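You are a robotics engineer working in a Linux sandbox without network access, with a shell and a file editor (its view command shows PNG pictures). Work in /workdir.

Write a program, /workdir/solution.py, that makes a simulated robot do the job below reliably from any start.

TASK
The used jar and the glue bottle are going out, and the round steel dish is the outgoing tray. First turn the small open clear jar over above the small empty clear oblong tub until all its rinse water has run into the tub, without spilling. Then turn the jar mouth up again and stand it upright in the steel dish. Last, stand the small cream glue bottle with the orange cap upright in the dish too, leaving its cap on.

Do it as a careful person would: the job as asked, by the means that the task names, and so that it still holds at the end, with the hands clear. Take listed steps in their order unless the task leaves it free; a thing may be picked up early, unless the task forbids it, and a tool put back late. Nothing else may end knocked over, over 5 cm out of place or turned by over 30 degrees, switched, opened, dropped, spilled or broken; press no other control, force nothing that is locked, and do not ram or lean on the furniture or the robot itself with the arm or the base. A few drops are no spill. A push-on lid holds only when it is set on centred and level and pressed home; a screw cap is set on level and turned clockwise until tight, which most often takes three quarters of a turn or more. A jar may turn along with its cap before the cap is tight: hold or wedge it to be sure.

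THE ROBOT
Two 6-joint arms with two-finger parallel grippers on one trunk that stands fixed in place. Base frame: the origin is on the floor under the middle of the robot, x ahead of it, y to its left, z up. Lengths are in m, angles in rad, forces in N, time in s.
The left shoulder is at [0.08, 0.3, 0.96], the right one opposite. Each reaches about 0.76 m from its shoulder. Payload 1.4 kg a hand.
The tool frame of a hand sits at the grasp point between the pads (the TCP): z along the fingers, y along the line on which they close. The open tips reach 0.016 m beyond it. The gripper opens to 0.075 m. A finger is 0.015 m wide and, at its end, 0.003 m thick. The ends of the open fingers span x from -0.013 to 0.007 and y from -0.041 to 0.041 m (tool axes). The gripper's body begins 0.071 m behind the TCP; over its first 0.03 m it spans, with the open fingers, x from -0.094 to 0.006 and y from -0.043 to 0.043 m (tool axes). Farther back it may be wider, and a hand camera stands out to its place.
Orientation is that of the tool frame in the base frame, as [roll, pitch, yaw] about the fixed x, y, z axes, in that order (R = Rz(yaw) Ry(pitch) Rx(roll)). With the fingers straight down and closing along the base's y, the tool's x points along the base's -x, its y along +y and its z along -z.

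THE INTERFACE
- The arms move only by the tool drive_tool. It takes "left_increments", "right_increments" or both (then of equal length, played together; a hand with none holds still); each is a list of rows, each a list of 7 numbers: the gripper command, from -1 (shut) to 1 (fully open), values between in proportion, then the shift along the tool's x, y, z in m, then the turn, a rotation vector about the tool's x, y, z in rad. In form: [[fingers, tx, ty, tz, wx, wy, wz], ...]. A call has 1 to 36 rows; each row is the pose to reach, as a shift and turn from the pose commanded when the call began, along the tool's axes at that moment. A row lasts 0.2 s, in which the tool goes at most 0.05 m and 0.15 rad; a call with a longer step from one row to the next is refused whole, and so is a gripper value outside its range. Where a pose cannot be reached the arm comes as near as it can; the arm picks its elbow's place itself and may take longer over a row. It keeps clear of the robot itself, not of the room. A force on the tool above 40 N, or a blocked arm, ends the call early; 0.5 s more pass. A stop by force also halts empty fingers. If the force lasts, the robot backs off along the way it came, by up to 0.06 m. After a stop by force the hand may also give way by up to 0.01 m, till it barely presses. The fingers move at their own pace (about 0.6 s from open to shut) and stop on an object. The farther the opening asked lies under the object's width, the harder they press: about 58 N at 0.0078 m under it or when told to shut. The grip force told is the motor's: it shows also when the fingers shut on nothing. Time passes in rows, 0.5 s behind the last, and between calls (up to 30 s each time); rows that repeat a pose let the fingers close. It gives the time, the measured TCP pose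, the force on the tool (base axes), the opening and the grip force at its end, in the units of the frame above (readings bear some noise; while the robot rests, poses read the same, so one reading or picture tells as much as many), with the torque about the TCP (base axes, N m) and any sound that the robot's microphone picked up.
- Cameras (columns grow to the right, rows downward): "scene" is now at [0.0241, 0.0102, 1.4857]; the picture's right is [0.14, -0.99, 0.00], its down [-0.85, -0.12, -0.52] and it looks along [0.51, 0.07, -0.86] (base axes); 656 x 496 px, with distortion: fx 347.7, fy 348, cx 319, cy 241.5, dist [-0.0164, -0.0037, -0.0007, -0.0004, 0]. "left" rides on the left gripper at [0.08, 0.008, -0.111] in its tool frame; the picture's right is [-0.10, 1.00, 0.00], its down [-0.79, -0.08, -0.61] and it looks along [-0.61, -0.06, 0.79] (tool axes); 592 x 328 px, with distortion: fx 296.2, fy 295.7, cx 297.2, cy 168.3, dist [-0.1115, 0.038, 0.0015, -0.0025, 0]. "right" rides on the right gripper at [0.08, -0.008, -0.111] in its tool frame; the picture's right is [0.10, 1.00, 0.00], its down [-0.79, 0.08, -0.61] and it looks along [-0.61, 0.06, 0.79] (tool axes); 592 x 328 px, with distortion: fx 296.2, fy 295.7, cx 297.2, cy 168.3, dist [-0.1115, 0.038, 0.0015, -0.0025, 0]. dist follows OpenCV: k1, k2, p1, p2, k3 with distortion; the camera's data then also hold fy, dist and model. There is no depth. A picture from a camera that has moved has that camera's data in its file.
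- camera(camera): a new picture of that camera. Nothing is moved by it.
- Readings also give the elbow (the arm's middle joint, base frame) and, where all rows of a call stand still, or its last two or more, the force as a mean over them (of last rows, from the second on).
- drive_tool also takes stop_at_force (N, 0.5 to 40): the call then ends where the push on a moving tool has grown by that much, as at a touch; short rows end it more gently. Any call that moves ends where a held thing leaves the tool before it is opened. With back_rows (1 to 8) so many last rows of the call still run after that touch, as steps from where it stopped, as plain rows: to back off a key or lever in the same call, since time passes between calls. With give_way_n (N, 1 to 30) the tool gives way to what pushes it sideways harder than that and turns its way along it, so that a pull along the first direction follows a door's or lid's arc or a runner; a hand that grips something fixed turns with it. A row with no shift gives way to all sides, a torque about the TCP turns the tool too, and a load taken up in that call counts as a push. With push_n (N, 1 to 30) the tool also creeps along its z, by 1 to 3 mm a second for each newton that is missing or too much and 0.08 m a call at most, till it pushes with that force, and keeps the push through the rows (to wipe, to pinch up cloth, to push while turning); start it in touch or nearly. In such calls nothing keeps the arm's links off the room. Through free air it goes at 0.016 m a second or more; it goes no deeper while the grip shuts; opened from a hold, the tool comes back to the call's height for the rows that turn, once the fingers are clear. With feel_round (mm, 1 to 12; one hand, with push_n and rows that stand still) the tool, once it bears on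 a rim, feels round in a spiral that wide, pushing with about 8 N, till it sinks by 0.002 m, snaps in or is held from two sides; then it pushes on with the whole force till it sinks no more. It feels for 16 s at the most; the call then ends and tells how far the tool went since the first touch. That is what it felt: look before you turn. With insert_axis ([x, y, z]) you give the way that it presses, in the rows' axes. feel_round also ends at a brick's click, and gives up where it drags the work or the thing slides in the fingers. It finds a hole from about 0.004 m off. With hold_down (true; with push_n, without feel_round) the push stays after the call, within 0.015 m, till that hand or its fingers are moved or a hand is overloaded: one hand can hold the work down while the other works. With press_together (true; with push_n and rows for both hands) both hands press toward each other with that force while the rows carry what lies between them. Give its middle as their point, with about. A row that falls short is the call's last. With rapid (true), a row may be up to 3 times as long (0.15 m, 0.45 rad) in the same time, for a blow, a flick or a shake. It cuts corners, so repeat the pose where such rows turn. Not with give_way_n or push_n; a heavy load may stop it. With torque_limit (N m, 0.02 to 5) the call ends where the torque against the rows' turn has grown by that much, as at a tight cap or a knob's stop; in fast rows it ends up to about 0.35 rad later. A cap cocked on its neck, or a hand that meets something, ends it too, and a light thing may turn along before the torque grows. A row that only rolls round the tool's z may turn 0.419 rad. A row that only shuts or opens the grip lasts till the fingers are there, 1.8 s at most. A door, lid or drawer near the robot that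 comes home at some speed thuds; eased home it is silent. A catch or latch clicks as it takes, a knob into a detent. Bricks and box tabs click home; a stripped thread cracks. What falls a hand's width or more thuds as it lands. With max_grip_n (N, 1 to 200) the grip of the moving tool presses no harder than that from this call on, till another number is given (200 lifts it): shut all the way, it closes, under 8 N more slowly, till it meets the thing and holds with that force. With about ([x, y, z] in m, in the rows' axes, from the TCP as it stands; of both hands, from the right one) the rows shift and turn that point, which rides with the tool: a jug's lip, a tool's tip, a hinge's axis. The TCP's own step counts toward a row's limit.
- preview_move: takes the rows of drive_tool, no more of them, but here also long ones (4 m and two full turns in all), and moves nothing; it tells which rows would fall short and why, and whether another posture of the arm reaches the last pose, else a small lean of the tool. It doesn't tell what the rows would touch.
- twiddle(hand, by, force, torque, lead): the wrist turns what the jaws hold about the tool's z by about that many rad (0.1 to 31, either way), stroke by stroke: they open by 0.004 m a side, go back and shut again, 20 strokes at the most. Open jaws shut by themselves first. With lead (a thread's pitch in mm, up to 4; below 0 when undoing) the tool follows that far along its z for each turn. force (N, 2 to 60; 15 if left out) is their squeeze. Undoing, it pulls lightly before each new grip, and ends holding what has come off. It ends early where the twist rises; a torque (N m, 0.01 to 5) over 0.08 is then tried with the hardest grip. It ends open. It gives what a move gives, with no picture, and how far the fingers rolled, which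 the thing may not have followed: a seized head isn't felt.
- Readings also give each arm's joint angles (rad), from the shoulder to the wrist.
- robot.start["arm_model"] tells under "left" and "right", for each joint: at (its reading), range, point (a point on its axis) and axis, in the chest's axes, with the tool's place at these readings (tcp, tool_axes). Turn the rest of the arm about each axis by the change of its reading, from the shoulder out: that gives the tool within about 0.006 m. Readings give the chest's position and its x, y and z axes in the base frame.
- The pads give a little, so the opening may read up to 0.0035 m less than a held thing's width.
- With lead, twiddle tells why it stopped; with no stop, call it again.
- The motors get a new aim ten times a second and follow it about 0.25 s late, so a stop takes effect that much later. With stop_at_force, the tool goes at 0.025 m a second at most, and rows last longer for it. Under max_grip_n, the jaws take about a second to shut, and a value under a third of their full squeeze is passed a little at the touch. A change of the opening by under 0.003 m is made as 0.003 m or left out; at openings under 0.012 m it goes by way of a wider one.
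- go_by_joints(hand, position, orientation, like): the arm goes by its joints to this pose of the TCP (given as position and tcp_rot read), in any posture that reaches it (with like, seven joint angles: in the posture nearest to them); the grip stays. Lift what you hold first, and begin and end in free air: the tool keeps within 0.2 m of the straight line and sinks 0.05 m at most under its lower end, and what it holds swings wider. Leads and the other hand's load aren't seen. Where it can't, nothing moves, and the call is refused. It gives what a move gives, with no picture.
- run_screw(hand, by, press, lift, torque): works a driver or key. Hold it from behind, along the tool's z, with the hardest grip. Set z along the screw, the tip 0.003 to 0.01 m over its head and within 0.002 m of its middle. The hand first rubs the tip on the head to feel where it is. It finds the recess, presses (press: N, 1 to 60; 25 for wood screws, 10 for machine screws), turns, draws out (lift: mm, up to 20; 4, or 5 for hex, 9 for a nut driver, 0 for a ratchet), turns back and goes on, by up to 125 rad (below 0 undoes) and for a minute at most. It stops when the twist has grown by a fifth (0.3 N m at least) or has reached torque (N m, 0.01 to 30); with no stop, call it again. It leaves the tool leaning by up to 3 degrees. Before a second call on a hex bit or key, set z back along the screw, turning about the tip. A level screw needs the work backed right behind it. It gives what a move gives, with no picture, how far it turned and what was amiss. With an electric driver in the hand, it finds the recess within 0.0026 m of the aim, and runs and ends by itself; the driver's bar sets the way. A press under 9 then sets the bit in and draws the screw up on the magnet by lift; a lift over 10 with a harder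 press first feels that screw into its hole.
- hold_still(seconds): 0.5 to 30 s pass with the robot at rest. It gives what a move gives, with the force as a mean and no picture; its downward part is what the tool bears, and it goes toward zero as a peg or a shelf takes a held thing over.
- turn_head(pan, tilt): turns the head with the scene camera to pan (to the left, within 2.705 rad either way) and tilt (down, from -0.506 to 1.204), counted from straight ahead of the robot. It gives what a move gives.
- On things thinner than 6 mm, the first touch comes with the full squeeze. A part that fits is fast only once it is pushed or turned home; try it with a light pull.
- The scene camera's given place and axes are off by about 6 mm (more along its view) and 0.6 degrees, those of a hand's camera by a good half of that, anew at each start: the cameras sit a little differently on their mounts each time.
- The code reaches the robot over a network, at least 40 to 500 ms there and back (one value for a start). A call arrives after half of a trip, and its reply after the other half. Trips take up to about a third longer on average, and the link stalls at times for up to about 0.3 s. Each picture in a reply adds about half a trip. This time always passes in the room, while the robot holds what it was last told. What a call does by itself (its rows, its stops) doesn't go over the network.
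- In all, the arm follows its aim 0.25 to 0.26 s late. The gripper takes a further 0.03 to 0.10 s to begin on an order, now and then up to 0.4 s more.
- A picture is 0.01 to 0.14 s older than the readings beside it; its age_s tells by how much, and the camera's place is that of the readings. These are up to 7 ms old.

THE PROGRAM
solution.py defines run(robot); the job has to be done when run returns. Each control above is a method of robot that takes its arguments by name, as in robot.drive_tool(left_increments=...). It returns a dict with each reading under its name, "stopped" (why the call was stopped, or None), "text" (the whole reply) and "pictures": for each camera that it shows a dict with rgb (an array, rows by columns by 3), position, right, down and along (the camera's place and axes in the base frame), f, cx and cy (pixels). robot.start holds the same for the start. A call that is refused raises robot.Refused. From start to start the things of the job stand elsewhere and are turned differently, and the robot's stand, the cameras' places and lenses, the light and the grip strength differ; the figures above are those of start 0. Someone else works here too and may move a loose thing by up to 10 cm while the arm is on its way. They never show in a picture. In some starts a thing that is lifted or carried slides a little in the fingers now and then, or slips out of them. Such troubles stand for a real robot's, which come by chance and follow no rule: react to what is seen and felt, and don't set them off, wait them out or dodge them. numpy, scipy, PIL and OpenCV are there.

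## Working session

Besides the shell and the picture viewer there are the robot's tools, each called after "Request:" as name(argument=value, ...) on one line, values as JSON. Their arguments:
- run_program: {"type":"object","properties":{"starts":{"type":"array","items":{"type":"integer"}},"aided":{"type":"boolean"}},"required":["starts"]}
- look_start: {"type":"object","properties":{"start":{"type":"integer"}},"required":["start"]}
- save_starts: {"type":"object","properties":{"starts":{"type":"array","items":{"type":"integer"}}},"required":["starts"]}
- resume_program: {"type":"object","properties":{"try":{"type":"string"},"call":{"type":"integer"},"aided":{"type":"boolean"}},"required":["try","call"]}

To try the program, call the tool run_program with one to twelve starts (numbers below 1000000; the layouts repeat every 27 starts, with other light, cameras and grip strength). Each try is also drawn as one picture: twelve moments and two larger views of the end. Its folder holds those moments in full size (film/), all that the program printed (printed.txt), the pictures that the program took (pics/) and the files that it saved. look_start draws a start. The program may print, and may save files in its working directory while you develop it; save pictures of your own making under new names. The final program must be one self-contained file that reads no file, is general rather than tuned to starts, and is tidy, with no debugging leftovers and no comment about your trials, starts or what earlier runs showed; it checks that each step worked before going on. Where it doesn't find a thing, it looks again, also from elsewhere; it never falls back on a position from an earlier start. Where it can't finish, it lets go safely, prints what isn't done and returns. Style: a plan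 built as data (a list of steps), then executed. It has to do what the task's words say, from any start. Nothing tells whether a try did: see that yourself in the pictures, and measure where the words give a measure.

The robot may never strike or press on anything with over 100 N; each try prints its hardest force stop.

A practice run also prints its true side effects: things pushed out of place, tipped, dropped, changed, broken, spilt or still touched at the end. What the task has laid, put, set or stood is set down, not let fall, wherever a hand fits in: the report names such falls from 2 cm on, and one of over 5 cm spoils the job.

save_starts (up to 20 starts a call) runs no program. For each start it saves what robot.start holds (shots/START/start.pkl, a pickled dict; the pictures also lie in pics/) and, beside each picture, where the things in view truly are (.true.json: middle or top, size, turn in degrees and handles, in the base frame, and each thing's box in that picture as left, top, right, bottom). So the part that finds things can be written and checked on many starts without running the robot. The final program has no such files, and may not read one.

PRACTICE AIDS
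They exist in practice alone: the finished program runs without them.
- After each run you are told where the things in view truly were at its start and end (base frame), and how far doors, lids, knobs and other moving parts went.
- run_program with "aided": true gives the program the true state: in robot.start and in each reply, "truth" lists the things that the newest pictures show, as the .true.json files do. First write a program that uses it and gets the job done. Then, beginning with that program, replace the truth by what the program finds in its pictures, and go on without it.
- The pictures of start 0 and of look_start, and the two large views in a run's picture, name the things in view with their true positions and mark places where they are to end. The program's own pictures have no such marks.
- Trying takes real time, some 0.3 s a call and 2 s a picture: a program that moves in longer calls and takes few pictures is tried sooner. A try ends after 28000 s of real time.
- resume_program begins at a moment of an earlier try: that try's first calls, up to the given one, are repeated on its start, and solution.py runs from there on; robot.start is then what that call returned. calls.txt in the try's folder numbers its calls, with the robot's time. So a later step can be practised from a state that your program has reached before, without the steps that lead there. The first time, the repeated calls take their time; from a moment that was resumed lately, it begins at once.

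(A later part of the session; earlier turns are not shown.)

```bash
cd /workdir; cat src/e_plan.py src/f_job.py
```

```text
# ---------------------------------------------------------------------------- choosing poses

@dataclass
class Kind:
    """How a thing is handled. A pitch over 90 degrees puts the hand camera above the thing."""
    radius: float
    height: float
    grip_height: float
    pitches: tuple
    release: float      # opening of the fingers when it is let go
    off_centre: float   # how far from the middle of the dish it is to stand


KINDS = {
    "jar": Kind(JAR_RADIUS, JAR_HEIGHT, 0.034, (rad(120),), MAX_OPENING, 0.021),
    "bottle": Kind(BOTTLE_RADIUS, BOTTLE_HEIGHT, 0.062, tuple(np.radians([110, 100, 120, 90])), 0.054, 0.037),
}
AZIMUTHS = np.radians(np.arange(-180.0, 180.0, 5.0))
JOINT_SLACK = rad(5)
MARGIN = 0.03       # kept from everything while the arm goes by its readings alone
SAG = 0.024         # of the stretched arm under its command
FULL_TILTS = np.radians([142, 138, 134])


@dataclass
class Load:
    """A thing in the fingers: the middle of its foot and its upward axis, in tool axes."""
    name: str
    foot: np.ndarray
    axis: np.ndarray
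    origin: tuple = None    # where its foot stood, and the tool axes when it was taken
    wet: bool = False

    def grip_height(self):
        return -self.foot @ self.axis

    def pitch(self):
        """The pitch of the tool at which the thing is upright."""
        return math.atan2(-self.axis[2], -self.axis[0])

    def axes(self):
        """Axes of the thing: its y is nearest to the line on which the fingers close."""
        across = unit(np.cross((0, 1, 0), self.axis))
        return np.c_[across, np.cross(self.axis, across), self.axis]

    def balls(self):
        kind = KINDS[self.name]
        around = heading(np.linspace(0, 2 * math.pi, 8, endpoint=False)) @ self.axes().T
        balls = [(*(self.foot + h * self.axis), kind.radius)
                 for h in np.linspace(kind.radius, kind.height - kind.radius, 3)]
        for h, r in ((0.007, kind.radius - 0.006), (kind.height - 0.007, 0.6 * kind.radius)):
            balls += [(*point, 0.007) for point in self.foot + h * self.axis + r * around]
        return np.array(balls)


def best_stance(arm, p, pitch, opening, blocks, lift=0.10):
    """The tool axes with the given pitch that have the most room at point p and above it,
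    and a merit: the gap in m, less a little for a joint near its limit."""
    R = tool_rotation(AZIMUTHS, pitch)
    low, high = arm.posture(p, R), arm.posture(p + lift * UP, R)
    slack = np.minimum(arm.slack(low), arm.slack(high))
    usable = np.flatnonzero(slack > JOINT_SLACK)
    if not len(usable):
        return -1.0, None
    balls = hand_balls(opening)
    gap = np.minimum(clearance(arm, low[usable], balls, blocks), clearance(arm, high[usable], balls, blocks))
    merit = 0.02 * np.tanh(gap / 0.02) + 0.001 * np.tanh(gap / 0.05) - 0.006 * np.exp(-slack[usable] / rad(8))
    return merit.max(), R[usable[merit.argmax()]]


def dish_stance(arm, places, name, spot, pitch, grip_height):
    """The best stance for setting a thing down at a spot in the dish. The rim counts as a
    little lower than it is, since the fingers always pass close over it."""
    blocks = obstacles(places, without=(name, "dish"))
    blocks.append(drum(places["dish"], DISH_RADIUS, TABLE_Z + DISH_HEIGHT - 0.006, hole=DISH_RADIUS - 0.006))
    return best_stance(arm, np.r_[spot[:2], DISH_FLOOR_Z + grip_height], pitch, KINDS[name].release, blocks, 0.08)


def bottle_spot(places):
    """A spot just beyond the middle of the room that the jar leaves on the dish's floor."""
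    away = (places["dish"] - places["jar"])[:2]
    off = np.linalg.norm(away)
    along = np.clip((JAR_RADIUS - off + DISH_FLOOR_RADIUS) / 2 + 0.001, 0.03, DISH_FLOOR_RADIUS - BOTTLE_RADIUS - 0.002)
    return places["dish"][:2] + away / max(off, 1e-6) * along


def jar_side(arm, places, pitch, grip_height):
    """The way from the middle of the dish to the jar's spot that suits both set-downs best."""
    def merit(angle):
        spot = places["dish"][:2] + KINDS["jar"].off_centre * heading(angle)[:2]
        after = {**places, "jar": np.r_[spot, DISH_FLOOR_Z, 0]}
        jar = dish_stance(arm, places, "jar", spot, pitch, grip_height)[0]
        bottle = max(dish_stance(arm, after, "bottle", bottle_spot(after), tilt, KINDS["bottle"].grip_height)[0]
                     - view_cost(tilt) for tilt in KINDS["bottle"].pitches)
        return min(jar, bottle) + 0.2 * (jar + bottle)
    return heading(max(AZIMUTHS[::3], key=merit))[:2]


def view_cost(pitch):
    """A small handicap for a pitch at which the hand camera sees the thing from the side."""
    return 0.005 * (1 - math.cos(rad(110) - pitch))


def column(arm, p, R, level):
    """Postures from a pose straight up to a level, as far as the joints allow."""
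    q = arm.posture(np.linspace(p, p + UP * max(level - p[2], 0), 9), R)
    slack = arm.slack(q)
    return q[np.logical_and.accumulate(slack >= min(slack[0], rad(1)))]


def route(arm, start, goal, balls, blocks):
    """Postures from pose start to pose goal: straight up, across by the joints, straight down,
    no higher than it takes to keep the margin."""
    best = (-math.inf, None)
    for level in min(start[0][2], goal[0][2]) + np.arange(0, 0.2, 0.015):
        rise, fall = column(arm, *start, level), column(arm, *goal, level)[::-1]
        across = np.linspace(rise[-1], fall[0], 25)
        gap = clearance(arm, across, balls, blocks).min()
        if gap > best[0] + 0.002:
            best = (gap, np.vstack([rise, across, fall]))
        if gap > MARGIN:
            break
    if best[0] < 0.004:
        raise Trouble("no free way for the arm")
    return best[1]


def vantages(arm, p, R, balls, blocks):
    """The free tool points round and above p."""
    points = p + UP * 0.03 + lattice((0.09, 0.09, 0.03), (0.03,) * 3)
    q = arm.posture(points, R)
    return points[(arm.slack(q) > JOINT_SLACK) & (clearance(arm, q, balls, blocks) > MARGIN)]


def pour_rotations(arm, tub, swing=0.0, first_pitch=rad(50), last_pitch=0.0):
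    """Tool axes for a pour: the wrist rolls the jar over sideways while it pitches up."""
    s = np.linspace(0, 1, 31)
    bearing = math.atan2(*(tub[:2] - arm.base[:2])[::-1])
    return tool_rotation(bearing + swing * (1 - s), first_pitch + (last_pitch - first_pitch) * s ** 1.3, 0.0,
                         rad(105) * np.maximum(1 - 1.2 * s, 0))


def pour_points(arm, tub, load, R, balls, blocks):
    """The commanded points that keep the jar's lip over the middle of the tub, as low as is safe,
    while the tool turns through R; and a cost, which is endless if the arm can't do that."""
    axis = R @ load.axis
    tilt = np.arccos(axis[:, 2])
    lip = R @ load.foot + JAR_HEIGHT * axis + NECK_RADIUS * unit(axis * axis[:, 2:] - UP)
    p = np.c_[tub[:2] - lip[:, :2] - 0.006 * axis[:, :2], -lip[:, 2]]
    heights = TABLE_Z + TUB_HEIGHT + np.arange(0.03, 0.19, 0.006)
    columns = p[:, None] + heights[:, None] * UP
    fits = ((arm.slack(arm.posture(columns + SAG * UP, R[:, None])) > JOINT_SLACK)
            & (clearance(arm, arm.posture(columns, R[:, None]), balls, blocks) > MARGIN))
    height = np.pad(heights[fits.argmax(1)], 3, "edge")
    height = np.convolve(np.lib.stride_tricks.sliding_window_view(height, 3).max(1), np.ones(5) / 5, "valid")
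    p[:, 2] += height + SAG
    q = arm.posture(p, R)
    if not fits.any(1).all() or arm.slack(q).min() < rad(2) or tilt[0] > rad(68):
        return p, math.inf
    flowing, bend = (tilt > rad(75)) & (tilt < rad(120)), arm.joints(q)[:, 2].min()
    return p, height[flowing].mean() + 0.02 * tilt[0] + 0.15 * math.exp(-bend / rad(12))


def pour_path(arm, tub, load, balls, blocks):
    """The best tool points and axes that turn the jar from a safe lean to upside down."""
    for full_tilt in FULL_TILTS:
        paths = []
        for swing, first_pitch in itertools.product(np.radians([0, -20, 20, -40]), np.radians([50, 40, 30, 20])):
            R = pour_rotations(arm, tub, swing, first_pitch, math.pi - full_tilt - math.asin(-load.axis[2]))
            p, cost = pour_points(arm, tub, load, R, balls, blocks)
            paths.append((cost + 0.01 * abs(swing), p, R))
        cost, p, R = min(paths, key=lambda path: path[0])
        if cost < math.inf:
            return p, R
    raise Trouble("the tub is out of reach for pouring")


# ---------------------------------------------------------------------------- the job

class Job:
    """The steps of the plan. Each can be begun again after trouble."""

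    def __init__(self, robot):
        self.robot, self.hand = robot, Hand(robot)
        self.arm, self.eyes = self.hand.arm, Eyes(robot, self.hand)
        self.home = self.aside = (self.hand.p + 0.08 * UP, self.hand.R)    # aside: out of the head's view
        self.places = {}
        self.seats = {}     # of the things that stand in the dish, the place counted from the dish's
        self.load = None
        self.emptied = False

    # -------- moving

    def balls(self):
        return self.hand.balls(self.load)

    def blocks(self):
        return obstacles(self.places, without=[self.load.name] if self.load else [])

    def travel(self, p, R):
        goal = p, self.arm.within_limits(p, R)
        self.hand.follow(*self.arm.pose(route(self.arm, self.hand.aim, goal, self.balls(), self.blocks())))

    def rise(self):
        """Lift the hand and its load above everything that stands on the table."""
        balls = self.balls()
        lowest = (self.hand.p[2] + balls[:, :3] @ self.hand.R[2] - balls[:, 3]).min()
        if lowest < CLEAR_Z:
            self.hand.shift(UP * (CLEAR_Z - lowest), 0.08)

    # -------- looking

    def loose(self):
        """The things that should stand on the table."""
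        return [name for name in FROM_AFAR if name not in self.seats and not (self.load and self.load.name == name)]

    def survey(self, view=None):
        self.eyes.survey(view or self.eyes.from_head(self.load), self.places, self.loose())
        if "dish" in self.places:
            self.places.update({name: self.places["dish"] + seat for name, seat in self.seats.items()})

    def find(self, *names):
        """Make sure that the places of these things are known: look with the head at several angles,
        with the arm out of the way, and then with the hand camera, in the dish and over the table."""
        def missing():
            return [name for name in ("table", *names) if name not in self.places]

        for pan, tilt in HEAD_ANGLES:
            if missing():
                self.robot.turn_head(pan=pan, tilt=tilt)
                self.survey()
            if missing() and "table" in self.places:
                self.travel(*self.aside)
        for name in missing():
            if name in KINDS and "dish" in self.places and not self.load:
                for seat in self.seen_in_dish({name: ON_FLOOR}, 0.045).values():
                    self.places[name] = self.places["dish"] + seat
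        for lookout in LOOKOUTS:
            if missing() and "table" in self.places:
                self.travel(self.places["table"][:3] + lookout, self.home[1])
                self.eyes.look(self.load)
                self.survey(self.eyes.from_hand(self.hand.p, self.hand.R))
        if missing():
            raise Trouble(f"the {missing()[0]} is not to be seen")

    def sightings(self, name, p, R):
        """Go to one point after another near p from which the hand camera sees a thing well, and measure it."""
        points = vantages(self.arm, p, R, self.balls(), self.blocks())
        for _ in range(3):
            if not len(points):
                return
            merit = self.eyes.share_seen(name, self.places[name], points, R) - 3 * np.linalg.norm(points - p, axis=1)
            point = points[merit.argmax()]
            points = points[np.linalg.norm(points - point, axis=1) > 0.04]
            self.travel(point, R)
            self.watch()
            self.eyes.look(self.load)
            seen = self.eyes.calibrate(name, self.places)
            if seen is not None:
                yield seen

    def sight(self, name, p, R):
        for seen in self.sightings(name, p, R):
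            return seen
        del self.places[name]
        raise Trouble(f"the hand camera does not find the {name}")

    def seen_in_dish(self, seats, reach):
        """The measured seats of those things that stand upright within reach of the given ones."""
        found = {}
        for dish in self.sightings("dish", self.places["dish"][:3] + 0.17 * UP, self.hand.aim[1]):
            for name in seats.keys() - found.keys():
                seen = self.eyes.measure(name, dish + seats[name], reach)
                if seen is not None:
                    found[name] = ON_FLOOR + (seen - dish) * (1, 1, 0, 0)
            if len(found) == len(seats):
                break
        return found

    def watch(self):
        """See with the head that nothing has been moved since it last looked."""
        now = dict(self.places)
        self.eyes.survey(self.eyes.from_head(self.load), now, self.loose())
        for name in now.keys() & self.places.keys():
            if np.linalg.norm((now[name] - self.places[name])[:2]) > 0.015:
                raise Trouble(f"the {name} has been moved")

    def check(self, name, seen):
        """Measure a thing again from where the hand now is, unless it is out of sight."""
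        self.eyes.look(self.load)
        if self.eyes.share_seen(name, seen, [self.hand.p], self.hand.R)[0] < 0.3:
            return seen
        seen = self.eyes.measure(name, seen)
        if seen is None:
            raise Trouble(f"the {name} is no longer where it was")
        return seen

    def come_down(self, name, seen, goal, heights, way=UP):
        """Lower the hand by stations, which lie along a way, toward the pose that goal gives
        for a thing's measured place."""
        for height in heights:
            for _ in range(3):
                p, R = goal(seen)
                self.hand.reach(p + height * way, R)
                seen = self.check(name, seen)
                miss = goal(seen)[0] + height * way - self.hand.p
                if np.linalg.norm(miss[:2]) < 0.003 + 0.04 * height:
                    break
            if np.linalg.norm(miss[:2]) > 0.006 + 0.06 * height or abs(miss[2]) > 0.012:
                raise Trouble(f"the hand does not settle over the {name}")
        return seen

    # -------- handling

    def grasp_axes(self, name):
        """The tool axes for a grasp; for the bottle, with a pitch that suits the dish as well."""
        kind, blocks = KINDS[name], obstacles(self.places, without=[name])
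        options = []
        for pitch in kind.pitches:
            merit, R = best_stance(self.arm, self.places[name][:3] + UP * kind.grip_height, pitch, MAX_OPENING, blocks)
            if self.seats:
                spot = bottle_spot(self.places)
                merit = min(merit, dish_stance(self.arm, self.places, name, spot, pitch, kind.grip_height)[0])
            options.append((merit - view_cost(pitch), R))
        merit, R = max(options, key=lambda option: option[0])
        if merit < -0.004:
            raise Trouble(f"there is no room to grasp the {name}")
        return R

    def holds(self, name):
        return abs(self.hand.width - 2 * KINDS[name].radius) < 0.005

    def check_grip(self):
        """Put the load back, to be taken anew, if it has slid far in the fingers."""
        name = self.load.name
        if not self.holds(name) or self.load.grip_height() > KINDS[name].grip_height + 0.016:
            self.put_back()
            raise Trouble(f"the {name} slid in the fingers")

    def take(self, name):
        if self.load:
            return
        self.find(name, "dish")
        kind = KINDS[name]
        R = self.grasp_axes(name)
        grip = UP * kind.grip_height + 0.003 * unit(R[:, 0] * (1, 1, 0))    # the pads lie behind the tool point
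        self.hand.grip(MAX_OPENING)
        seen = self.sight(name, self.places[name][:3] + grip + 0.10 * UP, R)
        seen = self.come_down(name, seen, lambda place: (place[:3] + grip, R), (0.10, 0.045, 0))
        foot, axis = (np.array([seen[:3] - self.hand.p, UP]) @ self.hand.R) * (1, 0, 1)
        self.hand.grip(0, GRIP_FORCE)
        if not self.holds(name):
            self.hand.grip(MAX_OPENING)
            raise Trouble(f"the fingers missed the {name}")
        self.load = Load(name, foot, unit(axis), (seen[:3], self.hand.R), name == "jar" and not self.emptied)
        self.rise()
        self.aside = self.hand.aim
        self.eyes.look(self.load)
        self.check_grip()

    def pour(self):
        self.take("jar")
        self.find("tub")
        tub = self.places["tub"]
        seen = self.sight("tub", tub[:3] + 0.17 * UP, pour_rotations(self.arm, tub)[0])
        for _ in range(3):
            foot, tub = self.load.foot, (seen + self.places["tub"]) / 2
            points, rotations = pour_path(self.arm, tub, self.load, self.balls(), self.blocks())
            self.travel(points[0], rotations[0])
            self.watch()
            seen = self.check("tub", seen)
            if np.linalg.norm(self.load.foot - foot) < 0.005 and np.linalg.norm((seen - tub)[:2]) < 0.012:
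                break
        else:
            raise Trouble("the jar does not come to lie over the tub")
        self.check_grip()
        try:
            self.hand.follow(points, rotations, spin=0.35, dwell=15)
            tilt = math.acos((self.hand.R @ self.load.axis)[2])
        finally:    # however far it got, the jar is turned back over the tub
            last = (rotations * self.hand.aim[1]).sum((1, 2)).argmax()
            self.hand.follow(points[last::-1], rotations[last::-1])
        self.travel(*self.aside)
        self.eyes.look(self.load)
        if tilt < FULL_TILTS[-1] - rad(5) or self.load.wet:
            raise Trouble("there is still water in the jar")
        self.emptied, self.eyes.shapes["jar"] = True, EMPTY_JAR

    def set_down(self, z):
        """Lower the load in small steps till it bears, which should be with the tool at height z; let go."""
        free = min(self.hand.lag()[2], -0.002)
        for _ in range(16):
            before = self.hand.p[2]
            self.hand.shift(-0.0035 * UP, 0.03)
            pressed = free - self.hand.lag()[2]
            if before - self.hand.p[2] < 0.0012 and pressed > (0.003 if self.hand.p[2] < z + 0.007 else 0.008):
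                break
        if abs(self.hand.p[2] - z) > 0.02:
            raise Trouble(f"the {self.load.name} does not come to stand")
        self.hand.shift(max(pressed, 0.003) * UP, 0.03)
        self.hand.grip(KINDS[self.load.name].release)
        self.load, self.aside = None, self.home
        self.hand.shift(0.11 * UP, 0.08)

    def put_back(self):
        """Stand the load where it was taken from."""
        foot, R = self.load.origin
        R = uprighting(R @ self.load.axis) @ R
        p = foot - R @ self.load.foot
        self.travel(p + 0.07 * UP, R)
        for height in (0.05, 0.015):
            self.hand.reach(p + height * UP, R)
        self.set_down(p[2])

    def stand(self, name):
        if name not in self.seats:
            self.take(name)
            self.find("dish")
            load, places = self.load, self.places
            grip_height, way = load.grip_height(), UP
            if name == "jar":
                seat = KINDS[name].off_centre * jar_side(self.arm, places, load.pitch(), grip_height)
            else:
                seat = bottle_spot(places) - places["dish"][:2]
                way = np.r_[0.12 * unit(seat), 1]   # slants in from the side away from the jar
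            stance = dish_stance(self.arm, places, name, places["dish"][:2] + seat, load.pitch(), grip_height)[1]
            if stance is None:
                raise Trouble("the dish is out of reach")
            seat = ON_FLOOR + np.r_[seat, 0, 0]

            def goal(dish):
                return (dish + seat)[:3] - self.hand.R @ load.foot, uprighting(stance @ load.axis) @ stance

            R = goal(places["dish"])[1]
            seen = self.sight("dish", (places["dish"] + seat)[:3] - R @ load.foot + 0.10 * UP, R)
            seen = self.come_down("dish", seen, goal, (0.10, 0.05, 0.015), way)
            self.set_down(goal(seen)[0][2])
            self.seats[name] = seat
            self.places[name] = self.places["dish"] + seat
        self.confirm()

    def confirm(self):
        """See that what has been set down stands upright in the dish, and note where."""
        self.find("dish")
        found = self.seen_in_dish(self.seats, 0.015)
        for name in self.seats:
            if name not in found:
                raise Trouble(f"the {name} is not seen to stand in the dish")
            self.seats[name], self.places[name] = found[name], self.places["dish"] + found[name]

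    def withdraw(self):
        self.travel(*self.home)

    # -------- after trouble

    def recover(self):
        """Open fingers that have lost their load, get out of the way and look at the table again."""
        self.hand.read(self.robot.hold_still(seconds=0.5))
        if self.load and self.hand.width < KINDS[self.load.name].radius:
            self.load, self.aside = None, self.home
            self.hand.grip(MAX_OPENING)
        self.rise()
        self.travel(*self.aside)
        self.survey()

    def give_up(self):
        if self.load:
            self.put_back()
        self.withdraw()


HEAD_ANGLES = [(0.2, 1.0), (0.35, 0.9), (0.05, 1.1), (0.2, 1.0)]
LOOKOUTS = [(-0.03, -0.07, 0.21), (-0.04, -0.21, 0.21)]     # from the table's corner
ON_FLOOR = np.array([0, 0, DISH_FLOOR_Z - TABLE_Z, 0])      # the seat in the middle of the dish
CLEAR_Z = TABLE_Z + 0.13
GRIP_FORCE = 45.0
ATTEMPTS = 5

PLAN = [
    ("find the things", Job.find, "jar", "tub", "dish", "bottle"),
    ("take the jar", Job.take, "jar"),
    ("empty the jar into the tub", Job.pour),
    ("stand the jar in the dish", Job.stand, "jar"),
    ("take the glue bottle", Job.take, "bottle"),
    ("stand the glue bottle in the dish", Job.stand, "bottle"),
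    ("draw the hand back", Job.withdraw),
]


def succeeds(robot, what, action, *arguments):
    try:
        action(*arguments)
    except (Trouble, robot.Refused) as trouble:
        print(f"Trouble while trying to {what}: {trouble}")
        return False
    return True


def run(robot):
    job = Job(robot)
    for index, (what, step, *arguments) in enumerate(PLAN):
        for _ in range(ATTEMPTS):
            if succeeds(robot, what, step, job, *arguments):
                break
            succeeds(robot, "recover", job.recover)
        else:
            succeeds(robot, "let go safely", job.give_up)
            print("Not done:", "; ".join(step[0] for step in PLAN[index:]))
            return
    print("Done: the jar is emptied and stands in the dish with the glue bottle.")
```

```bash
cd /workdir; cat src/a_head.py src/b_arm.py src/d_hand.py src/c_eyes.py
```

```text
"""Empty the rinse jar into the tub, then stand the jar and the glue bottle in the steel dish.

The left arm does the work. The head camera finds the things on the table, the hand camera
measures them again from close by before every grasp, pour and set-down, and each move is
checked against a model of the arm and of what stands on the table.
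"""
import copy
import itertools
import math
from dataclasses import dataclass, replace

import cv2
import numpy as np
from scipy.optimize import least_squares
from scipy.spatial.transform import Rotation

rad = math.radians
UP = np.array([0.0, 0.0, 1.0])

# Sizes of the things, in m.
TABLE_Z = 0.74
JAR_RADIUS, JAR_HEIGHT, NECK_RADIUS = 0.032, 0.088, 0.0235
RING_RADIUS, RING_HEIGHT = 0.027, 0.070          # the white collar under the jar's neck
BOTTLE_RADIUS, BOTTLE_HEIGHT, CAP_RADIUS = 0.017, 0.113, 0.015
DISH_RADIUS, DISH_HEIGHT, DISH_FLOOR_RADIUS, DISH_FLOOR_Z = 0.074, 0.042, 0.062, 0.754
TUB_HALF, TUB_CORNER, TUB_HEIGHT = (0.081, 0.045), 0.018, 0.061
MAX_OPENING = 0.075


class Trouble(Exception):
    """A step did not work."""


def unit(v):
    return v / np.linalg.norm(v, axis=-1, keepdims=True)


def heading(angle):
    """Level unit vector(s) with this azimuth."""
    return np.stack([np.cos(angle), np.sin(angle), np.zeros_like(angle, float)], -1)


def turn(axis, angle):
    """Rotation matrix (or a stack of them) about base axis 0, 1 or 2."""
    angle = np.asarray(angle, float)
    i, j = (axis + 1) % 3, (axis + 2) % 3
    R = np.zeros(angle.shape + (3, 3))
    R[..., axis, axis] = 1
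    R[..., i, i] = R[..., j, j] = np.cos(angle)
    R[..., j, i], R[..., i, j] = np.sin(angle), -np.sin(angle)
    return R


def rotvec(R):
    return Rotation.from_matrix(R).as_rotvec()


def uprighting(axis):
    """The smallest rotation that stands this axis upright."""
    return Rotation.align_vectors([UP], [axis])[0].as_matrix()


def lattice(spread, step):
    """All rows within +- spread, no more than step apart."""
    ticks = [np.linspace(-s, s, 1 + 2 * math.ceil(s / (d + 1e-9))) for s, d in zip(spread, step)]
    return np.stack(np.meshgrid(*ticks), -1).reshape(-1, len(ticks))


def tool_rotation(azimuth, pitch, yaw=0.0, roll=0.0):
    """Tool axes from a level hand, camera below: pitched down, swung right, then rolled."""
    return turn(2, azimuth) @ turn(1, pitch) @ turn(2, -yaw) @ turn(0, -roll) @ turn(1, math.pi / 2)


# ---------------------------------------------------------------------------- arm and room

class Arm:
    """Closed-form kinematics of the left arm. A posture is (azimuth, upper arm's elevation,
    forearm's elevation, wrist pitch, wrist yaw, roll). The true posture differs from the one that
    is read by offsets at the wrist; the tool point is read right in the posture of rest."""

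    def __init__(self, start):
        model = start["arm_model"]["left"]
        live = [i for i, (low, high) in enumerate(model["range"]) if low < high]
        at = np.array(model["at"])[live]
        points = np.array(model["point"])[live] + start["chest position"]
        tcp, axes = np.add(model["tcp"], start["chest position"]), np.array(model["tool_axes"]).T
        wrist = points[5] + axes[:, 2] * ((points[4] - points[5]) @ axes[:, 2])
        self.base, self.wrist_in_tool = points[0], axes.T @ (wrist - tcp)
        azimuth = math.atan2(*(points[3] - self.base)[1::-1])
        plane = [(heading(azimuth) @ (p - self.base), p[2]) for p in (*points[1:4], wrist)]
        links = np.diff(plane, axis=0)
        self.shoulder, self.lengths = plane[0], np.linalg.norm(links, axis=1)
        rise = np.arctan2(links[:, 1], links[:, 0])
        self.rest = np.array([azimuth, rise[0], rise[1], -rise[2], math.pi / 2 - at[4], at[5]])
        self.low, self.high = (np.array(model["range"])[live] + (rad(1), rad(-1))).T - at + self.joints(self.rest)
        self.low[2] = rad(15)   # a straight elbow upsets the force reading
        self.offsets = np.zeros(6)

    @staticmethod
    def joints(q):
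        return np.stack([-q[..., 0], -q[..., 1], q[..., 1] - q[..., 2], q[..., 2] + q[..., 3],
                         -q[..., 4], q[..., 5]], -1)

    def slack(self, q):
        """Angle left to the nearest joint limit; below zero if the posture is out of reach."""
        joints = self.joints(np.stack([q, self.posture_as_read(*self.pose(q))]))
        return np.minimum(joints - self.low, self.high - joints).min((0, -1))

    def within_limits(self, p, R):
        """The tool axes nearest to R in which the arm reaches p."""
        q = self.posture(p, R)
        if self.slack(q) > 0:
            return R
        changes = lattice(np.radians([20, 4]), np.radians([0.5, 1]))
        options = tool_rotation(q[0], q[3] + changes[:, 0], q[4], q[5] + changes[:, 1])
        sizes = np.where(self.slack(self.posture(p, options)) > 0, np.linalg.norm(changes, axis=1), math.inf)
        if sizes.min() == math.inf:
            raise Trouble("the place is out of reach")
        return options[sizes.argmin()]

    def drift(self):
        return self.pose(self.rest + self.offsets)[0] - self.pose(self.rest)[0]

    def true_pose(self, p, R):
        p, R = self.pose(self.posture(p, R) + self.offsets)
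        return p - self.drift(), R

    def posture_as_read(self, p, R):
        return self.posture(p + self.drift(), R) - self.offsets

    def posture(self, p, R):
        wrist = p + R @ self.wrist_in_tool
        out = wrist - self.base
        azimuth = np.arctan2(out[..., 1], out[..., 0])
        z = (turn(2, -azimuth) @ R)[..., 2]
        pitch, yaw = np.arctan2(-z[..., 2], z[..., 0]), np.arcsin(np.clip(-z[..., 1], -1, 1))
        rest = np.swapaxes(tool_rotation(azimuth, pitch, yaw), -1, -2) @ R
        upper, fore, hand = self.lengths
        ahead = np.hypot(out[..., 0], out[..., 1]) - hand * np.cos(pitch) - self.shoulder[0]
        above = wrist[..., 2] + hand * np.sin(pitch) - self.shoulder[1]
        bend = np.arccos(np.clip((ahead ** 2 + above ** 2 - upper ** 2 - fore ** 2) / (2 * upper * fore), -1, 1))
        rise = np.arctan2(above, ahead) + np.arctan2(fore * np.sin(bend), upper + fore * np.cos(bend))
        roll = -np.arctan2(rest[..., 1, 0], rest[..., 0, 0])
        return np.stack(np.broadcast_arrays(azimuth, rise, rise - bend, pitch, yaw, roll), -1)

    def chain(self, q):
        """Elbow, end of the forearm and wrist centre."""
        along = heading(q[..., 0])
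        point = self.base * (1, 1, 0) + along * self.shoulder[0] + UP * self.shoulder[1]
        points = []
        for length, rise in zip(self.lengths, (q[..., 1:2], q[..., 2:3], -q[..., 3:4])):
            point = point + length * (along * np.cos(rise) + UP * np.sin(rise))
            points.append(point)
        return points

    def pose(self, q):
        R = tool_rotation(q[..., 0], q[..., 3], q[..., 4], q[..., 5])
        return self.chain(q)[2] - R @ self.wrist_in_tool, R

    def balls(self, q, in_tool):
        """Centres and radii of balls that cover the forearm, the wrist and those given in tool axes."""
        elbow, end, wrist = self.chain(q)
        p, R = self.pose(q)
        back = (turn(2, q[..., 0]) @ turn(1, q[..., 3]))[..., 2]
        arm = [(elbow + end) / 2, (elbow + 3 * end) / 4, end, wrist + 0.03 * back, wrist + 0.065 * back]
        hand = p[..., None, :] + in_tool[:, :3] @ np.swapaxes(R, -1, -2)
        return np.concatenate([np.stack(arm, -2), hand], -2), np.r_[[0.042] * len(arm), in_tool[:, 3]]


def hand_balls(opening):
    """Rows (x, y, z, radius) in tool axes that cover the gripper, its camera and the fingers."""
    balls = [(-0.044, 0, z, 0.033) for z in (-0.115, -0.14, -0.166)]
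    balls += [(x, y, -0.078, 0.014) for x in (-0.082, -0.044, -0.004) for y in (-0.031, 0, 0.031)]
    balls += [(0.08, 0.008, -0.111, 0.02), (0.05, 0.005, -0.113, 0.009), (0.02, 0.003, -0.115, 0.009)]
    finger = [(-0.009, 0.002, 0.012, 0.004), (0.004, 0.002, 0.012, 0.004),
              (-0.013, 0.005, -0.006, 0.005), (0.005, 0.005, -0.006, 0.005),
              (-0.024, 0.006, -0.024, 0.006), (0.005, 0.005, -0.024, 0.006), (0.003, 0.012, -0.026, 0.007),
              (-0.038, 0.006, -0.038, 0.006), (-0.036, 0.016, -0.044, 0.007), (0.003, 0.021, -0.044, 0.008),
              (0.005, 0.006, -0.044, 0.007), (-0.058, 0.008, -0.050, 0.007), (-0.073, 0.008, -0.056, 0.007)]
    finger += [(x, y, -0.059, 0.008) for x in (-0.087, -0.055, -0.025, 0.004) for y in (0.008, 0.023)]
    balls += [(x, side * (opening / 2 + y), z, r) for x, y, z, r in finger for side in (-1, 1)]
    return np.array(balls)


@dataclass
class Block:
    """An upright prism with rounded corners; with a hole, a round wall."""
    centre: np.ndarray
    half: tuple
    top: float
    yaw: float = 0.0
    corner: float = 0.0
    bottom: float = 0.0
    hole: float = 0.0

    def distance(self, points):
        level = (points[..., :2] - self.centre[:2]) @ turn(2, self.yaw)[:2, :2]
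        over = np.abs(level) - self.half + self.corner
        side = np.linalg.norm(np.maximum(over, 0), axis=-1) + np.minimum(over.max(-1), 0) - self.corner
        if self.hole:
            side = np.maximum(side, self.hole - np.linalg.norm(level, axis=-1))
        height = np.maximum(points[..., 2] - self.top, self.bottom - points[..., 2])
        return np.hypot(np.maximum(side, 0), np.maximum(height, 0)) + np.minimum(np.maximum(side, height), 0)


def drum(centre, radius, top, **more):
    return Block(centre, (radius, radius), top, corner=radius, **more)


# What is fixed at this bench, as x range, y range and top, from the table's near left corner.
FIXTURES = {
    "table": ((0.0, 0.86), (-1.5, 0.0), TABLE_Z),
    "wall": ((-1.0, 2.0), (0.235, 1.0), 3.0),
    "nozzle pack": ((0.32, 0.41), (-0.122, -0.068), 0.76),
    "filament box": ((0.42, 0.70), (-0.13, -0.07), 0.96),
    "printer base": ((0.475, 0.80), (-0.375, -0.125), 0.80),
    "printer frame": ((0.55, 0.80), (-0.375, -0.11), 1.25),
    "tool box": ((0.02, 0.355), (-0.70, -0.382), 0.88),
    "mailer": ((0.07, 0.29), (-0.55, -0.415), 1.05),
}
CHEST = Block(np.zeros(2), (0.16, 0.46), 0.905, bottom=0.85)


def obstacles(places, without=()):
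    """Blocks for the bench and for every thing whose place (x, y, foot height, yaw) is known."""
    corner = places["table"]
    blocks = [CHEST]
    for xs, ys, top in FIXTURES.values():
        middle = corner[:3] + turn(2, corner[3]) @ (np.mean(xs), np.mean(ys), 0)
        blocks.append(Block(middle, (np.ptp(xs) / 2, np.ptp(ys) / 2), top, corner[3]))
    for name, place in places.items():
        if name in without:
            continue
        if name == "jar":
            blocks += [drum(place, JAR_RADIUS, place[2] + 0.06), drum(place, RING_RADIUS, place[2] + JAR_HEIGHT)]
        elif name == "bottle":
            blocks.append(drum(place, BOTTLE_RADIUS, place[2] + BOTTLE_HEIGHT))
        elif name == "dish":
            blocks.append(drum(place, DISH_RADIUS, TABLE_Z + DISH_HEIGHT, hole=DISH_RADIUS - 0.006))
        elif name == "tub":
            blocks.append(Block(place, TUB_HALF, TABLE_Z + TUB_HEIGHT, place[3], TUB_CORNER))
    return blocks


def clearance(arm, q, in_tool, blocks):
    """Smallest gap between the arm in posture(s) q and the blocks."""
    centres, radii = arm.balls(q, in_tool)
    return np.min([(block.distance(centres) - radii).min(-1) for block in blocks], axis=0)


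# ---------------------------------------------------------------------------- moving the hand

class Hand:
    """Drives the left hand. Its reading and its last command are kept as the robot has them;
    p, R and aim tell them as true poses in the base frame."""

    def __init__(self, robot):
        self.robot, self.arm, self.fingers = robot, Arm(robot.start), 1.0
        self.read(robot.start)
        self.command = self.reading

    def read(self, reply):
        self.reading = np.array(reply["left_position"]), Rotation.from_euler("xyz", reply["left_tcp_rot"]).as_matrix()
        self.width = reply["left_grip_width"]

    @property
    def p(self):
        return self.arm.true_pose(*self.reading)[0]

    @property
    def R(self):
        return self.arm.true_pose(*self.reading)[1]

    @property
    def aim(self):
        return self.arm.true_pose(*self.command)

    def lag(self):
        """How far the commanded point lies from the measured one."""
        return self.aim[0] - self.p

    def balls(self, load):
        return np.vstack([hand_balls(self.width)] + ([load.balls()] if load else []))

    def drive(self, commands, **options):
        """One row for each command."""
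        for first in range(0, len(commands), 36):
            batch, (p0, R0) = commands[first:first + 36], self.command
            rows = [[self.fingers, *(R0.T @ (p - p0)).tolist(), *rotvec(R0.T @ R).tolist()] for p, R in batch]
            reply = self.robot.drive_tool(left_increments=rows, **options)
            self.read(reply)
            if reply["stopped"] or "out of reach" in reply["text"]:
                self.command = self.reading
                raise Trouble(reply["stopped"] or "the arm fell short")
            self.command = batch[-1]

    def follow(self, positions, rotations, speed=0.15, spin=0.6, dwell=0):
        """Go through closely spaced poses, easing in and out; speed in m/s, spin in rad/s."""
        rotations = np.array([self.aim[1], *map(self.arm.within_limits, positions, rotations)])
        positions = np.vstack([self.aim[0], positions])
        shifts, turns = np.diff(positions, axis=0), rotvec(np.swapaxes(rotations[:-1], 1, 2) @ rotations[1:])
        seconds = np.maximum(np.linalg.norm(shifts, axis=1) / speed, np.linalg.norm(turns, axis=1) / spin)
        clock = np.r_[0, np.cumsum(seconds + 1e-6)]
        count = math.ceil(clock[-1] / 0.2) + 2
        ramp = np.minimum(np.minimum(np.arange(1, count + 1), np.arange(count, 0, -1)), 2.0)
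        commands = []
        for at in np.interp(np.cumsum(ramp) / ramp.sum() * clock[-1], clock, np.arange(len(clock))):
            k = min(int(at), len(shifts) - 1)
            p = positions[k] + (at - k) * shifts[k]
            R = rotations[k] @ Rotation.from_rotvec((at - k) * turns[k]).as_matrix()
            commands.append(self.arm.pose(self.arm.posture_as_read(p, R)))
        self.drive(commands + commands[-1:] * dwell)
        if np.linalg.norm(self.lag()) > 0.05 or np.linalg.norm(rotvec(self.aim[1].T @ self.R)) > rad(8):
            raise Trouble("something holds the arm back")

    def shift(self, by, speed=0.06):
        """Move the commanded point in a straight line. The arm's lag rides along, so the tool moves by as much."""
        p, R = self.aim
        self.follow(np.linspace(p, p + by, 9)[1:], [R] * 8, speed)

    def reach(self, p, R, speed=0.06):
        """Bring the measured pose to p and R, making up for the soft joints.
        Gives up where the tool rests on something."""
        for _ in range(4):
            self.follow([p + self.lag()], [R @ self.R.T @ self.aim[1]], speed, 0.3)
            if (np.abs(p - self.p) < (0.002, 0.002, 0.004)).all() or self.lag()[2] < -0.011:
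                return

    def grip(self, opening, force=200.0):
        self.fingers = float(np.clip(2 * opening / MAX_OPENING - 1, -1, 1))
        self.drive([self.command] * 2, max_grip_n=force)


class Eyes:
    """Finds the things on the table, and measures them with the hand camera.
    A place is the middle of a thing's foot and its yaw."""

    def __init__(self, robot, hand):
        self.robot, self.hand = robot, hand
        self.mount = View(robot.start["pictures"]["left"]).within(hand.p, hand.R)
        fingers = OPEN_FINGERS.locate(self.mount, np.zeros(6), (0.008,) * 3 + (0,) * 3, (0.002,) * 3 + (0,) * 3)
        self.lens = self.mount.p - (fingers.foot if fingers else 0)    # where the fingers show the camera to sit
        self.picture = self.mount   # the latest one of the hand camera, in tool axes
        self.head_shift = np.zeros(3)   # of the head camera from its given place
        self.clues = []     # what the calibration goes by
        self.shapes = dict(CLOSE_UP)

    def from_hand(self, p, R):
        return self.picture.placed(p + R @ self.picture.p, R @ self.picture.R)

    def look(self, load):
        """Take a hand picture, see how the load sits in it, and blank out the fingers and the load."""
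        view = View(self.robot.camera(camera="left")["pictures"]["left"])
        R = view.R @ self.mount.R.T
        self.hand.reading = view.p - R @ self.mount.p, R
        self.picture = view.placed(self.lens, self.mount.R)
        self.picture.hide(RACK, 0.002)
        if load:
            self.check_load(load)
        for side in (-1, 1):
            self.picture.hide(finger(np.vstack([FINGER_BACK, FINGER_FACE, FINGER_ENDS]), side, self.hand.width), 0.002)
        if load and load.name == "jar":
            ring = load.foot + hoop(RING_HEIGHT, 0.0255, count=16)[0] @ load.axes().T
            for piece in zip(ring, np.roll(ring, 1, 0)):
                self.picture.hide(piece, 0.004)
        elif load:
            self.picture.hide(load.foot + np.outer((0.008, 0.105), load.axis), BOTTLE_RADIUS + 0.003)

    def check_load(self, load):
        """Follow a slide along the thing's axis and, of the jar, a swing between the pads.
        In an upright jar the water line, while there is one, shows where the foot lies as well."""
        view, swing = self.picture.within(load.foot, load.axes()), rad(1) * (load.name == "jar")
        spread, step = np.array([(0, 0, 0.036, 0, 0, 8 * swing), (0, 0.0006, 0.004, 0, rad(0.4), swing)])
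        found = None
        if load.wet and (self.hand.R @ load.axis)[2] > 0.98:
            across = np.eye(6)[0]
            found = CLOSE_UP["jar"].locate(view, np.zeros(6), spread + 0.009 * across, step + 0.0015 * across)
            load.wet = bool(found) and WATER.match(view, found.pose[None], 1.5)[0][0] > WATER.least
            found = load.wet and found
        found = found or IN_HAND[load.name].locate(view, np.zeros(6), spread, step)
        if found:
            foot, axis = np.array([found.foot, found.R[:, 2]]) * (1, 0, 1) @ load.axes().T
            load.foot, load.axis = load.foot + foot, unit(axis)

    def share_seen(self, name, place, points, R):
        """What share of a thing the hand camera would see from each of these tool points."""
        poses = np.tile(np.r_[place, 0, 0], (len(points), 1))
        poses[:, :3] -= points
        return self.shapes[name].match(self.from_hand(np.zeros(3), R), poses, 3)[1]

    def locate(self, name, place, reach, lean):
        """A sighting, in the latest hand picture, of a thing within reach of this place; or None."""
        shape, view = self.shapes[name], self.from_hand(self.hand.p, self.hand.R)
        pace = 4.5 * np.linalg.norm(place[:3] + UP * shape.pivot - view.p) / view.focal[0]
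        spin = rad(3) * (name == "tub")
        return shape.locate(view, np.r_[place, 0, 0], (reach, reach, min(reach, 0.024), 2 * spin, lean, lean),
                            (pace, pace, min(3 * pace, reach / 2), spin, rad(1.5), rad(1.5)))

    def measure(self, name, place, reach=0.012):
        """The place of a thing near the given one, as the latest hand picture has it, or None."""
        found = self.locate(name, place, reach, rad(1))
        return found and found.pose[:4]

    def calibrate(self, name, places):
        """Like measure, but farther round. The thing stands upright at the place that the head gave
        for it; that tells the wrist's offsets and the head camera's shift, and so corrects all places."""
        found = self.locate(name, places[name], 0.05, rad(3 if self.clues else 7.5))
        if found is None:
            return None
        hand, shape = self.hand, self.shapes[name]
        pivot = UP * shape.pivot
        in_tool = np.array([found.pose[:3] + pivot - hand.p, found.R[:, 2]]) @ hand.R
        self.clues.append((*hand.reading, in_tool.T, places[name][:3] + pivot - self.head_shift, shape.doubt))
        read_p, read_R, seen, by_head, doubts = map(np.array, zip(*self.clues))

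        def misfit(guess):
            hand.arm.offsets[3:] = guess[:3]
            p, R = hand.arm.true_pose(read_p, read_R)
            spot, up = np.moveaxis(R @ seen, -1, 0)
            apart = p + spot - by_head - np.r_[guess[3:], 0]
            return np.r_[(apart / (0.004, 0.004, 0.006)).ravel(), (up[:, :2] / doubts[:, None]).ravel(),
                         guess[:3] / rad(2.7), guess[3:] / 0.013]

        best = least_squares(misfit, np.zeros(5), loss="soft_l1", x_scale=0.02).x
        for other, place in places.items():
            places[other] = place + np.r_[best[3:] - self.head_shift[:2], 0, 0]
        hand.arm.offsets[3:], self.head_shift[:2] = best[:3], best[3:]
        return np.r_[hand.p + hand.R @ in_tool[0] - pivot, found.pose[3]]

    def from_head(self, load):
        """A head picture with the arm blanked out."""
        view = View(self.robot.camera(camera="scene")["pictures"]["scene"])
        view.p += self.head_shift
        arm, hand = self.hand.arm, self.hand
        q = arm.posture(hand.p, hand.R)
        joints = [arm.base + UP * 0.06, *arm.chain(q), hand.p - 0.11 * hand.R[:, 2]]
        for link in zip(joints, joints[1:]):
            view.hide(link, 0.055)
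        for centre, radius in zip(*arm.balls(q, hand.balls(load))):
            view.hide([centre], radius + 0.015)
        return view

    def survey(self, view, places, names):
        """Bring the places of these things up to date. One whose place is hidden keeps it;
        one that has left its place is sought on the whole table, and forgotten if it is not found."""
        if "table" not in places:
            corner = TABLE_CORNER.locate(view, np.r_[0.31, 0.25, TABLE_Z, 0, 0, 0], (0.15, 0.15, 0, 0, 0, 0),
                                         (0.006, 0.006, 0, 0, 0, 0), 2.5)
            if corner is None:
                return
            places["table"] = np.r_[corner.foot + (0.004, -0.003, 0), 0]
        corner = places["table"][:3]
        view.balance(corner)
        view.hide(corner + [(0.34, -0.095, 0.01), (0.39, -0.095, 0.01)], 0.025)    # the orange nozzle pack
        for name, shape in FROM_AFAR.items():
            if name in names:
                step = np.array((0.009, 0.009, 0, rad(11), 0, 0) if name == "tub" else (0.005, 0.005, 0, 0, 0, 0))
                found = None
                if name in places:
                    pose = np.r_[places[name], 0, 0]
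                    if shape.match(view, pose[None], 2.5)[1][0] < 0.75:
                        continue
                    found = shape.locate(view, pose, step, step, 2.5)
                    del places[name]
                found = found or shape.locate(view, np.r_[corner + (0.22, -0.19, 0), 0, 0, 0],
                                              (0.22, 0.19, 0, rad(85) * (name == "tub"), 0, 0), step, 2.5)
                if found:
                    places[name] = found.pose[:4]
            if name in places and name != "tub":
                radius, height = {"dish": (0.066, 0.02), "jar": (0.028, 0.065), "bottle": (0.018, 0.1)}[name]
                view.hide(places[name][:3] + np.outer((0.015, height), UP), radius)
```

```bash
cd /workdir; ls runs/019_start116 | head -50; cat runs/019_start116/notes.txt | cut -c1-200 | head -150
```

```text
calls.txt
film
film.png
log.pkl
notes.txt
p001_scene.pkl
p002_scene.pkl
p003_left.pkl
p004_left.pkl
p005_left.pkl
p006_left.pkl
p007_left.pkl
p008_scene.pkl
p009_left.pkl
p010_scene.pkl
p011_left.pkl
p012_left.pkl
p013_scene.pkl
p014_left.pkl
p015_left.pkl
p016_left.pkl
p017_left.pkl
p018_scene.pkl
p019_left.pkl
p020_scene.pkl
p021_left.pkl
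p022_left.pkl
p023_left.pkl
p024_left.pkl
p025_left.pkl
p026_left.pkl
p027_left.pkl
p028_scene.pkl
p029_scene.pkl
p030_left.pkl
p031_left.pkl
p032_left.pkl
p033_left.pkl
p034_left.pkl
p035_scene.pkl
p036_left.pkl
p037_left.pkl
p038_left.pkl
p039_left.pkl
p040_left.pkl
p041_scene.pkl
p042_left.pkl
pics
printed.txt
solution.py
    2 p001 survey [0.84 0.49 0.46 0.47 0.44] {'dish': [-12, 3], 'jar': [-11, 4], 'bottle': [-13, 2], 'tub': [-13, 4]}
  grasp jar 120 az 85
    5 p002 survey [0.48 0.41 0.45 0.43] {'dish': [-13, 3], 'jar': [-11, 4], 'bottle': [-13, 2], 'tub': [-13, 4]}
    6 p003 take:jar/sight:jar                           jar sc 0.41 d [1 0 6] rel [  13  -30 -133] true-app [-2 -2] lag [1 0 0] off [ 0.3  2.4 -0.4] sh [12 -1]
    9 p004 take:jar/come_down:jar                       jar sc 0.44 d [-1 -5 -2] rel [  -3   -2 -136] true-app [0 2] lag [ 0 -2 -3] 
   12 p005 take:jar/come_down:jar                       jar sc 0.42 d [0 0 1] rel [  1   3 -75] true-app [0 2] lag [-1 -2 -5] 
   14 p006 take:jar/come_down:jar                       jar sc 0.34 d [0 1 1] rel [ -2   4 -35] true-app [1 2] lag [-3 -1 -6] 
   17 p007    load sc 0.37 grip [-4  0 35] pitch 120 side 0 wet True 0.34 w 0.0611
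   19 p008 survey [0.47 0.52 0.31 0.31] {'dish': [-1, 3], 'bottle': [-1, 1], 'tub': None}
   20 p009    load sc 0.42 grip [-4  0 39] pitch 120 side 0 wet True 0.34 w 0.0611
   20 p009 pour/sight:tub                               tub sc 0.37 d [ 1 -5  2] rel [ -32   11 -154] true-app [ 5 11] lag [ 3 -3  1] off [ 3.3  2.2 -5.9] sh [  8 -10]
   22 p010 survey [0.46 0.49 0.3  0.3 ] {'dish': [-6, -5], 'bottle': [-5, -7], 'tub': None}
   23 p011    load sc 0.40 grip [-4  0 35] pitch 119 side 0 wet True 0.34 w 0.0611
   23 p011 pour                                         tub sc 0.33 d [ 5 10 -1] rel [ -45    7 -140] true-app [-1  1] lag [ 6 -1 19] 
   28 p012    load sc 0.44 grip [-3  0 38] pitch 122 side 0 wet False 0.04 w 0.0611
   30 p013 survey [0.35] {'dish': [-7, -8], 'bottle': [-5, -8], 'tub': [-5, -5]}
   31 p014    load sc 0.38 grip [-3  0 43] pitch 121 side 0 wet False 0.04 w 0.0611
   31 p014 stand:jar/sight:dish                         dish sc 0.51 d [-2  1  8] rel [ -18  -41 -147] true-app [7 3] lag [-2 -1 -3] off [ 3.1  2.  -5.4] sh [ 7 -8]
   33 p015    load sc 0.41 grip [-3  0 45] pitch 121 side 0 wet False 0.04 w 0.0611
   33 p015 stand:jar/come_down:dish                     dish sc 0.29 d [ 1 -3 -3] rel [  18   11 -156] true-app [5 6] lag [-3 -4  1] 
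   36 p016    load sc 0.43 grip [-3  0 42] pitch 121 side 0 wet False 0.04 w 0.0611
   36 p016 stand:jar/come_down:dish                     dish sc 0.30 d [1 1 2] rel [  19   19 -107] true-app [4 6] lag [-2  0 -3] 
   39 p017    load sc 0.39 grip [-4  0 43] pitch 120 side 0 wet False 0.04 w 0.0611
   39 p017 stand:jar/come_down:dish                     dish sc 0.34 d [ 1  2 -2] rel [ 19  18 -73] true-app [3 4] lag [ 2  0 -2] 
  release at 4 lag [ 0  1 -3]
   50 p018 survey [0.34] {'dish': [-6, -4], 'bottle': [-5, -6], 'tub': [-6, -4]}
   51 p019 stand:jar/confirm                            dish sc 0.52 d [1 1 7] rel [   2  -28 -157] true-app [4 3] lag [ 1 -1  5] off [ 3.1  1.8 -5.4] sh [ 8 -7]
   51 p019 stand:jar/confirm                            jar sc 0.43 d [-3 -2  0] rel [ -16  -45 -143] true-app [5 1] lag [ 1 -1  5] 
  grasp bottle 90 az -135
   54 p020 survey [0.47] {'dish': [-5, -3], 'bottle': [-5, -5], 'tub': [-5, -3]}
   55 p021 take:bottle/sight:bottle                     bottle sc 0.47 d [ 3  2 -1] rel [   2    0 -162] true-app [1 3] lag [ 0 -1  1] off [ 3.   2.1 -5.2] sh [ 8 -7]
   57 p022 take:bottle/come_down:bottle                 bottle sc 0.46 d [1 2 1] rel [   1    0 -162] true-app [0 1] lag [ 2 -1 -1] 
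   60 p023 take:bottle/come_down:bottle                 bottle sc 0.45 d [-3 -2 -5] rel [  -5   -4 -110] true-app [3 3] lag [ 0  3 -3] 
   63 p024 take:bottle/come_down:bottle                 bottle sc 0.38 d [3 0 2] rel [  2  -4 -59] true-app [-1  3] lag [-1  0 -4] 
   65 p025 take:bottle/come_down:bottle                 bottle sc 0.39 d [1 2 1] rel [  1  -2 -58] true-app [-2  2] lag [ 1 -1 -2] 
   67 p026 take:bottle/come_down:bottle                 bottle sc 0.41 d [-3 -3  0] rel [ -4  -3 -61] true-app [1 4] lag [ 2  0 -1] 
   70 p027    load sc 0.51 grip [-5  0 80] pitch 90 side 0 wet False 0.04 w 0.0322
  release at 1 lag [-1  1 -5]
Trouble while trying to take the glue bottle: the bottle slid in the fingers
   86 p028 survey [0.46 0.42 0.4 ] {'dish': [-4, -3], 'bottle': [-5, -5], 'tub': [-7, -2]}
  grasp bottle 90 az -135
   89 p029 survey [0.44] {'dish': [-4, -2], 'bottle': [-5, -5], 'tub': [-7, -2]}
   90 p030 take:bottle/sight:bottle                     bottle sc 0.43 d [4 3 4] rel [  32  -31 -160] true-app [1 2] lag [ 0 -2 -2] off [ 3.1  2.3 -5.4] sh [ 9 -6]
   92 p031 take:bottle/come_down:bottle                 bottle sc 0.45 d [ 0 -1 -5] rel [  -1   -2 -166] true-app [1 3] lag [ 0 -2 -2] 
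   95 p032 take:bottle/come_down:bottle                 bottle sc 0.45 d [-4 -3 -5] rel [  -5   -5 -111] true-app [5 6] lag [-1  1 -3] 
   97 p033 take:bottle/come_down:bottle                 bottle sc 0.40 d [3 1 4] rel [  0  -1 -60] true-app [2 5] lag [-2  1 -5] 
  100 p034    load sc 0.41 grip [-1  0 57] pitch 90 side 0 wet False 0.04 w 0.0322
  102 p035 survey [] {'dish': [-4, -2], 'tub': [-7, -1]}
  103 p036    load sc 0.37 grip [-1  0 59] pitch 90 side 0 wet False 0.04 w 0.0322
  103 p036 stand:bottle/sight:dish                      dish sc 0.35 d [-5 -2  5] rel [  58  -58 -160] true-app [9 4] lag [ 0 -2  6] off [ 3.3  2.1 -5.1] sh [ 8 -6]
  106 p037    load sc 0.28 grip [-1  0 60] pitch 90 side 0 wet False 0.04 w 0.0322
  106 p037 stand:bottle/come_down:dish                  dish sc 0.33 d [4 4 1] rel [ -31  -25 -174] true-app [5 1] lag [ 2  0 -1] 
  108 p038    load sc 0.29 grip [-1  0 60] pitch 90 side 0 wet False 0.04 w 0.0322
  108 p038 stand:bottle/come_down:dish                  dish sc 0.33 d [ 0  0 -1] rel [ -35  -31 -175] true-app [5 0] lag [ 0  0 -1] 
  111 p039    load sc 0.36 grip [-1  0 60] pitch 90 side 0 wet False 0.04 w 0.0322
  111 p039 stand:bottle/come_down:dish                  dish sc 0.30 d [ 0 -2  0] rel [ -30  -31 -119] true-app [5 3] lag [-1 -4 10] 
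  114 p040    load sc 0.34 grip [-1  0 59] pitch 90 side 0 wet False 0.04 w 0.0322
  114 p040 stand:bottle/come_down:dish                  dish sc 0.29 d [-1  0 -1] rel [-27 -25 -89] true-app [6 3] lag [-1 -1 -4] 
  release at -4 lag [-1 -1 -5]
  126 p041 survey [] {'dish': [-4, -2], 'tub': [-7, -1]}
  127 p042 stand:bottle/confirm                         dish sc 0.37 d [-1 -2  4] rel [  27   -3 -160] true-app [5 5] lag [-2 -1  7] off [ 3.4  2.1 -5.3] sh [ 8 -6]
  127 p042 stand:bottle/confirm                         bottle sc 0.36 d [ 4  4 -4] rel [  57   24 -150] true-app [0 2] lag [-2 -1  7] 
  127 p042 stand:bottle/confirm                         jar sc 0.41 d [0 1 7] rel [   9  -19 -139] true-app [7 2] lag [-2 -1  7] 
Done: the jar is emptied and stands in the dish with the glue bottle.
cpu 25 calls 128 seats {'jar': [-18, -16], 'bottle': [30, 28]} true {'jar': [-17, -18], 'bottle': [25, 25]}
```

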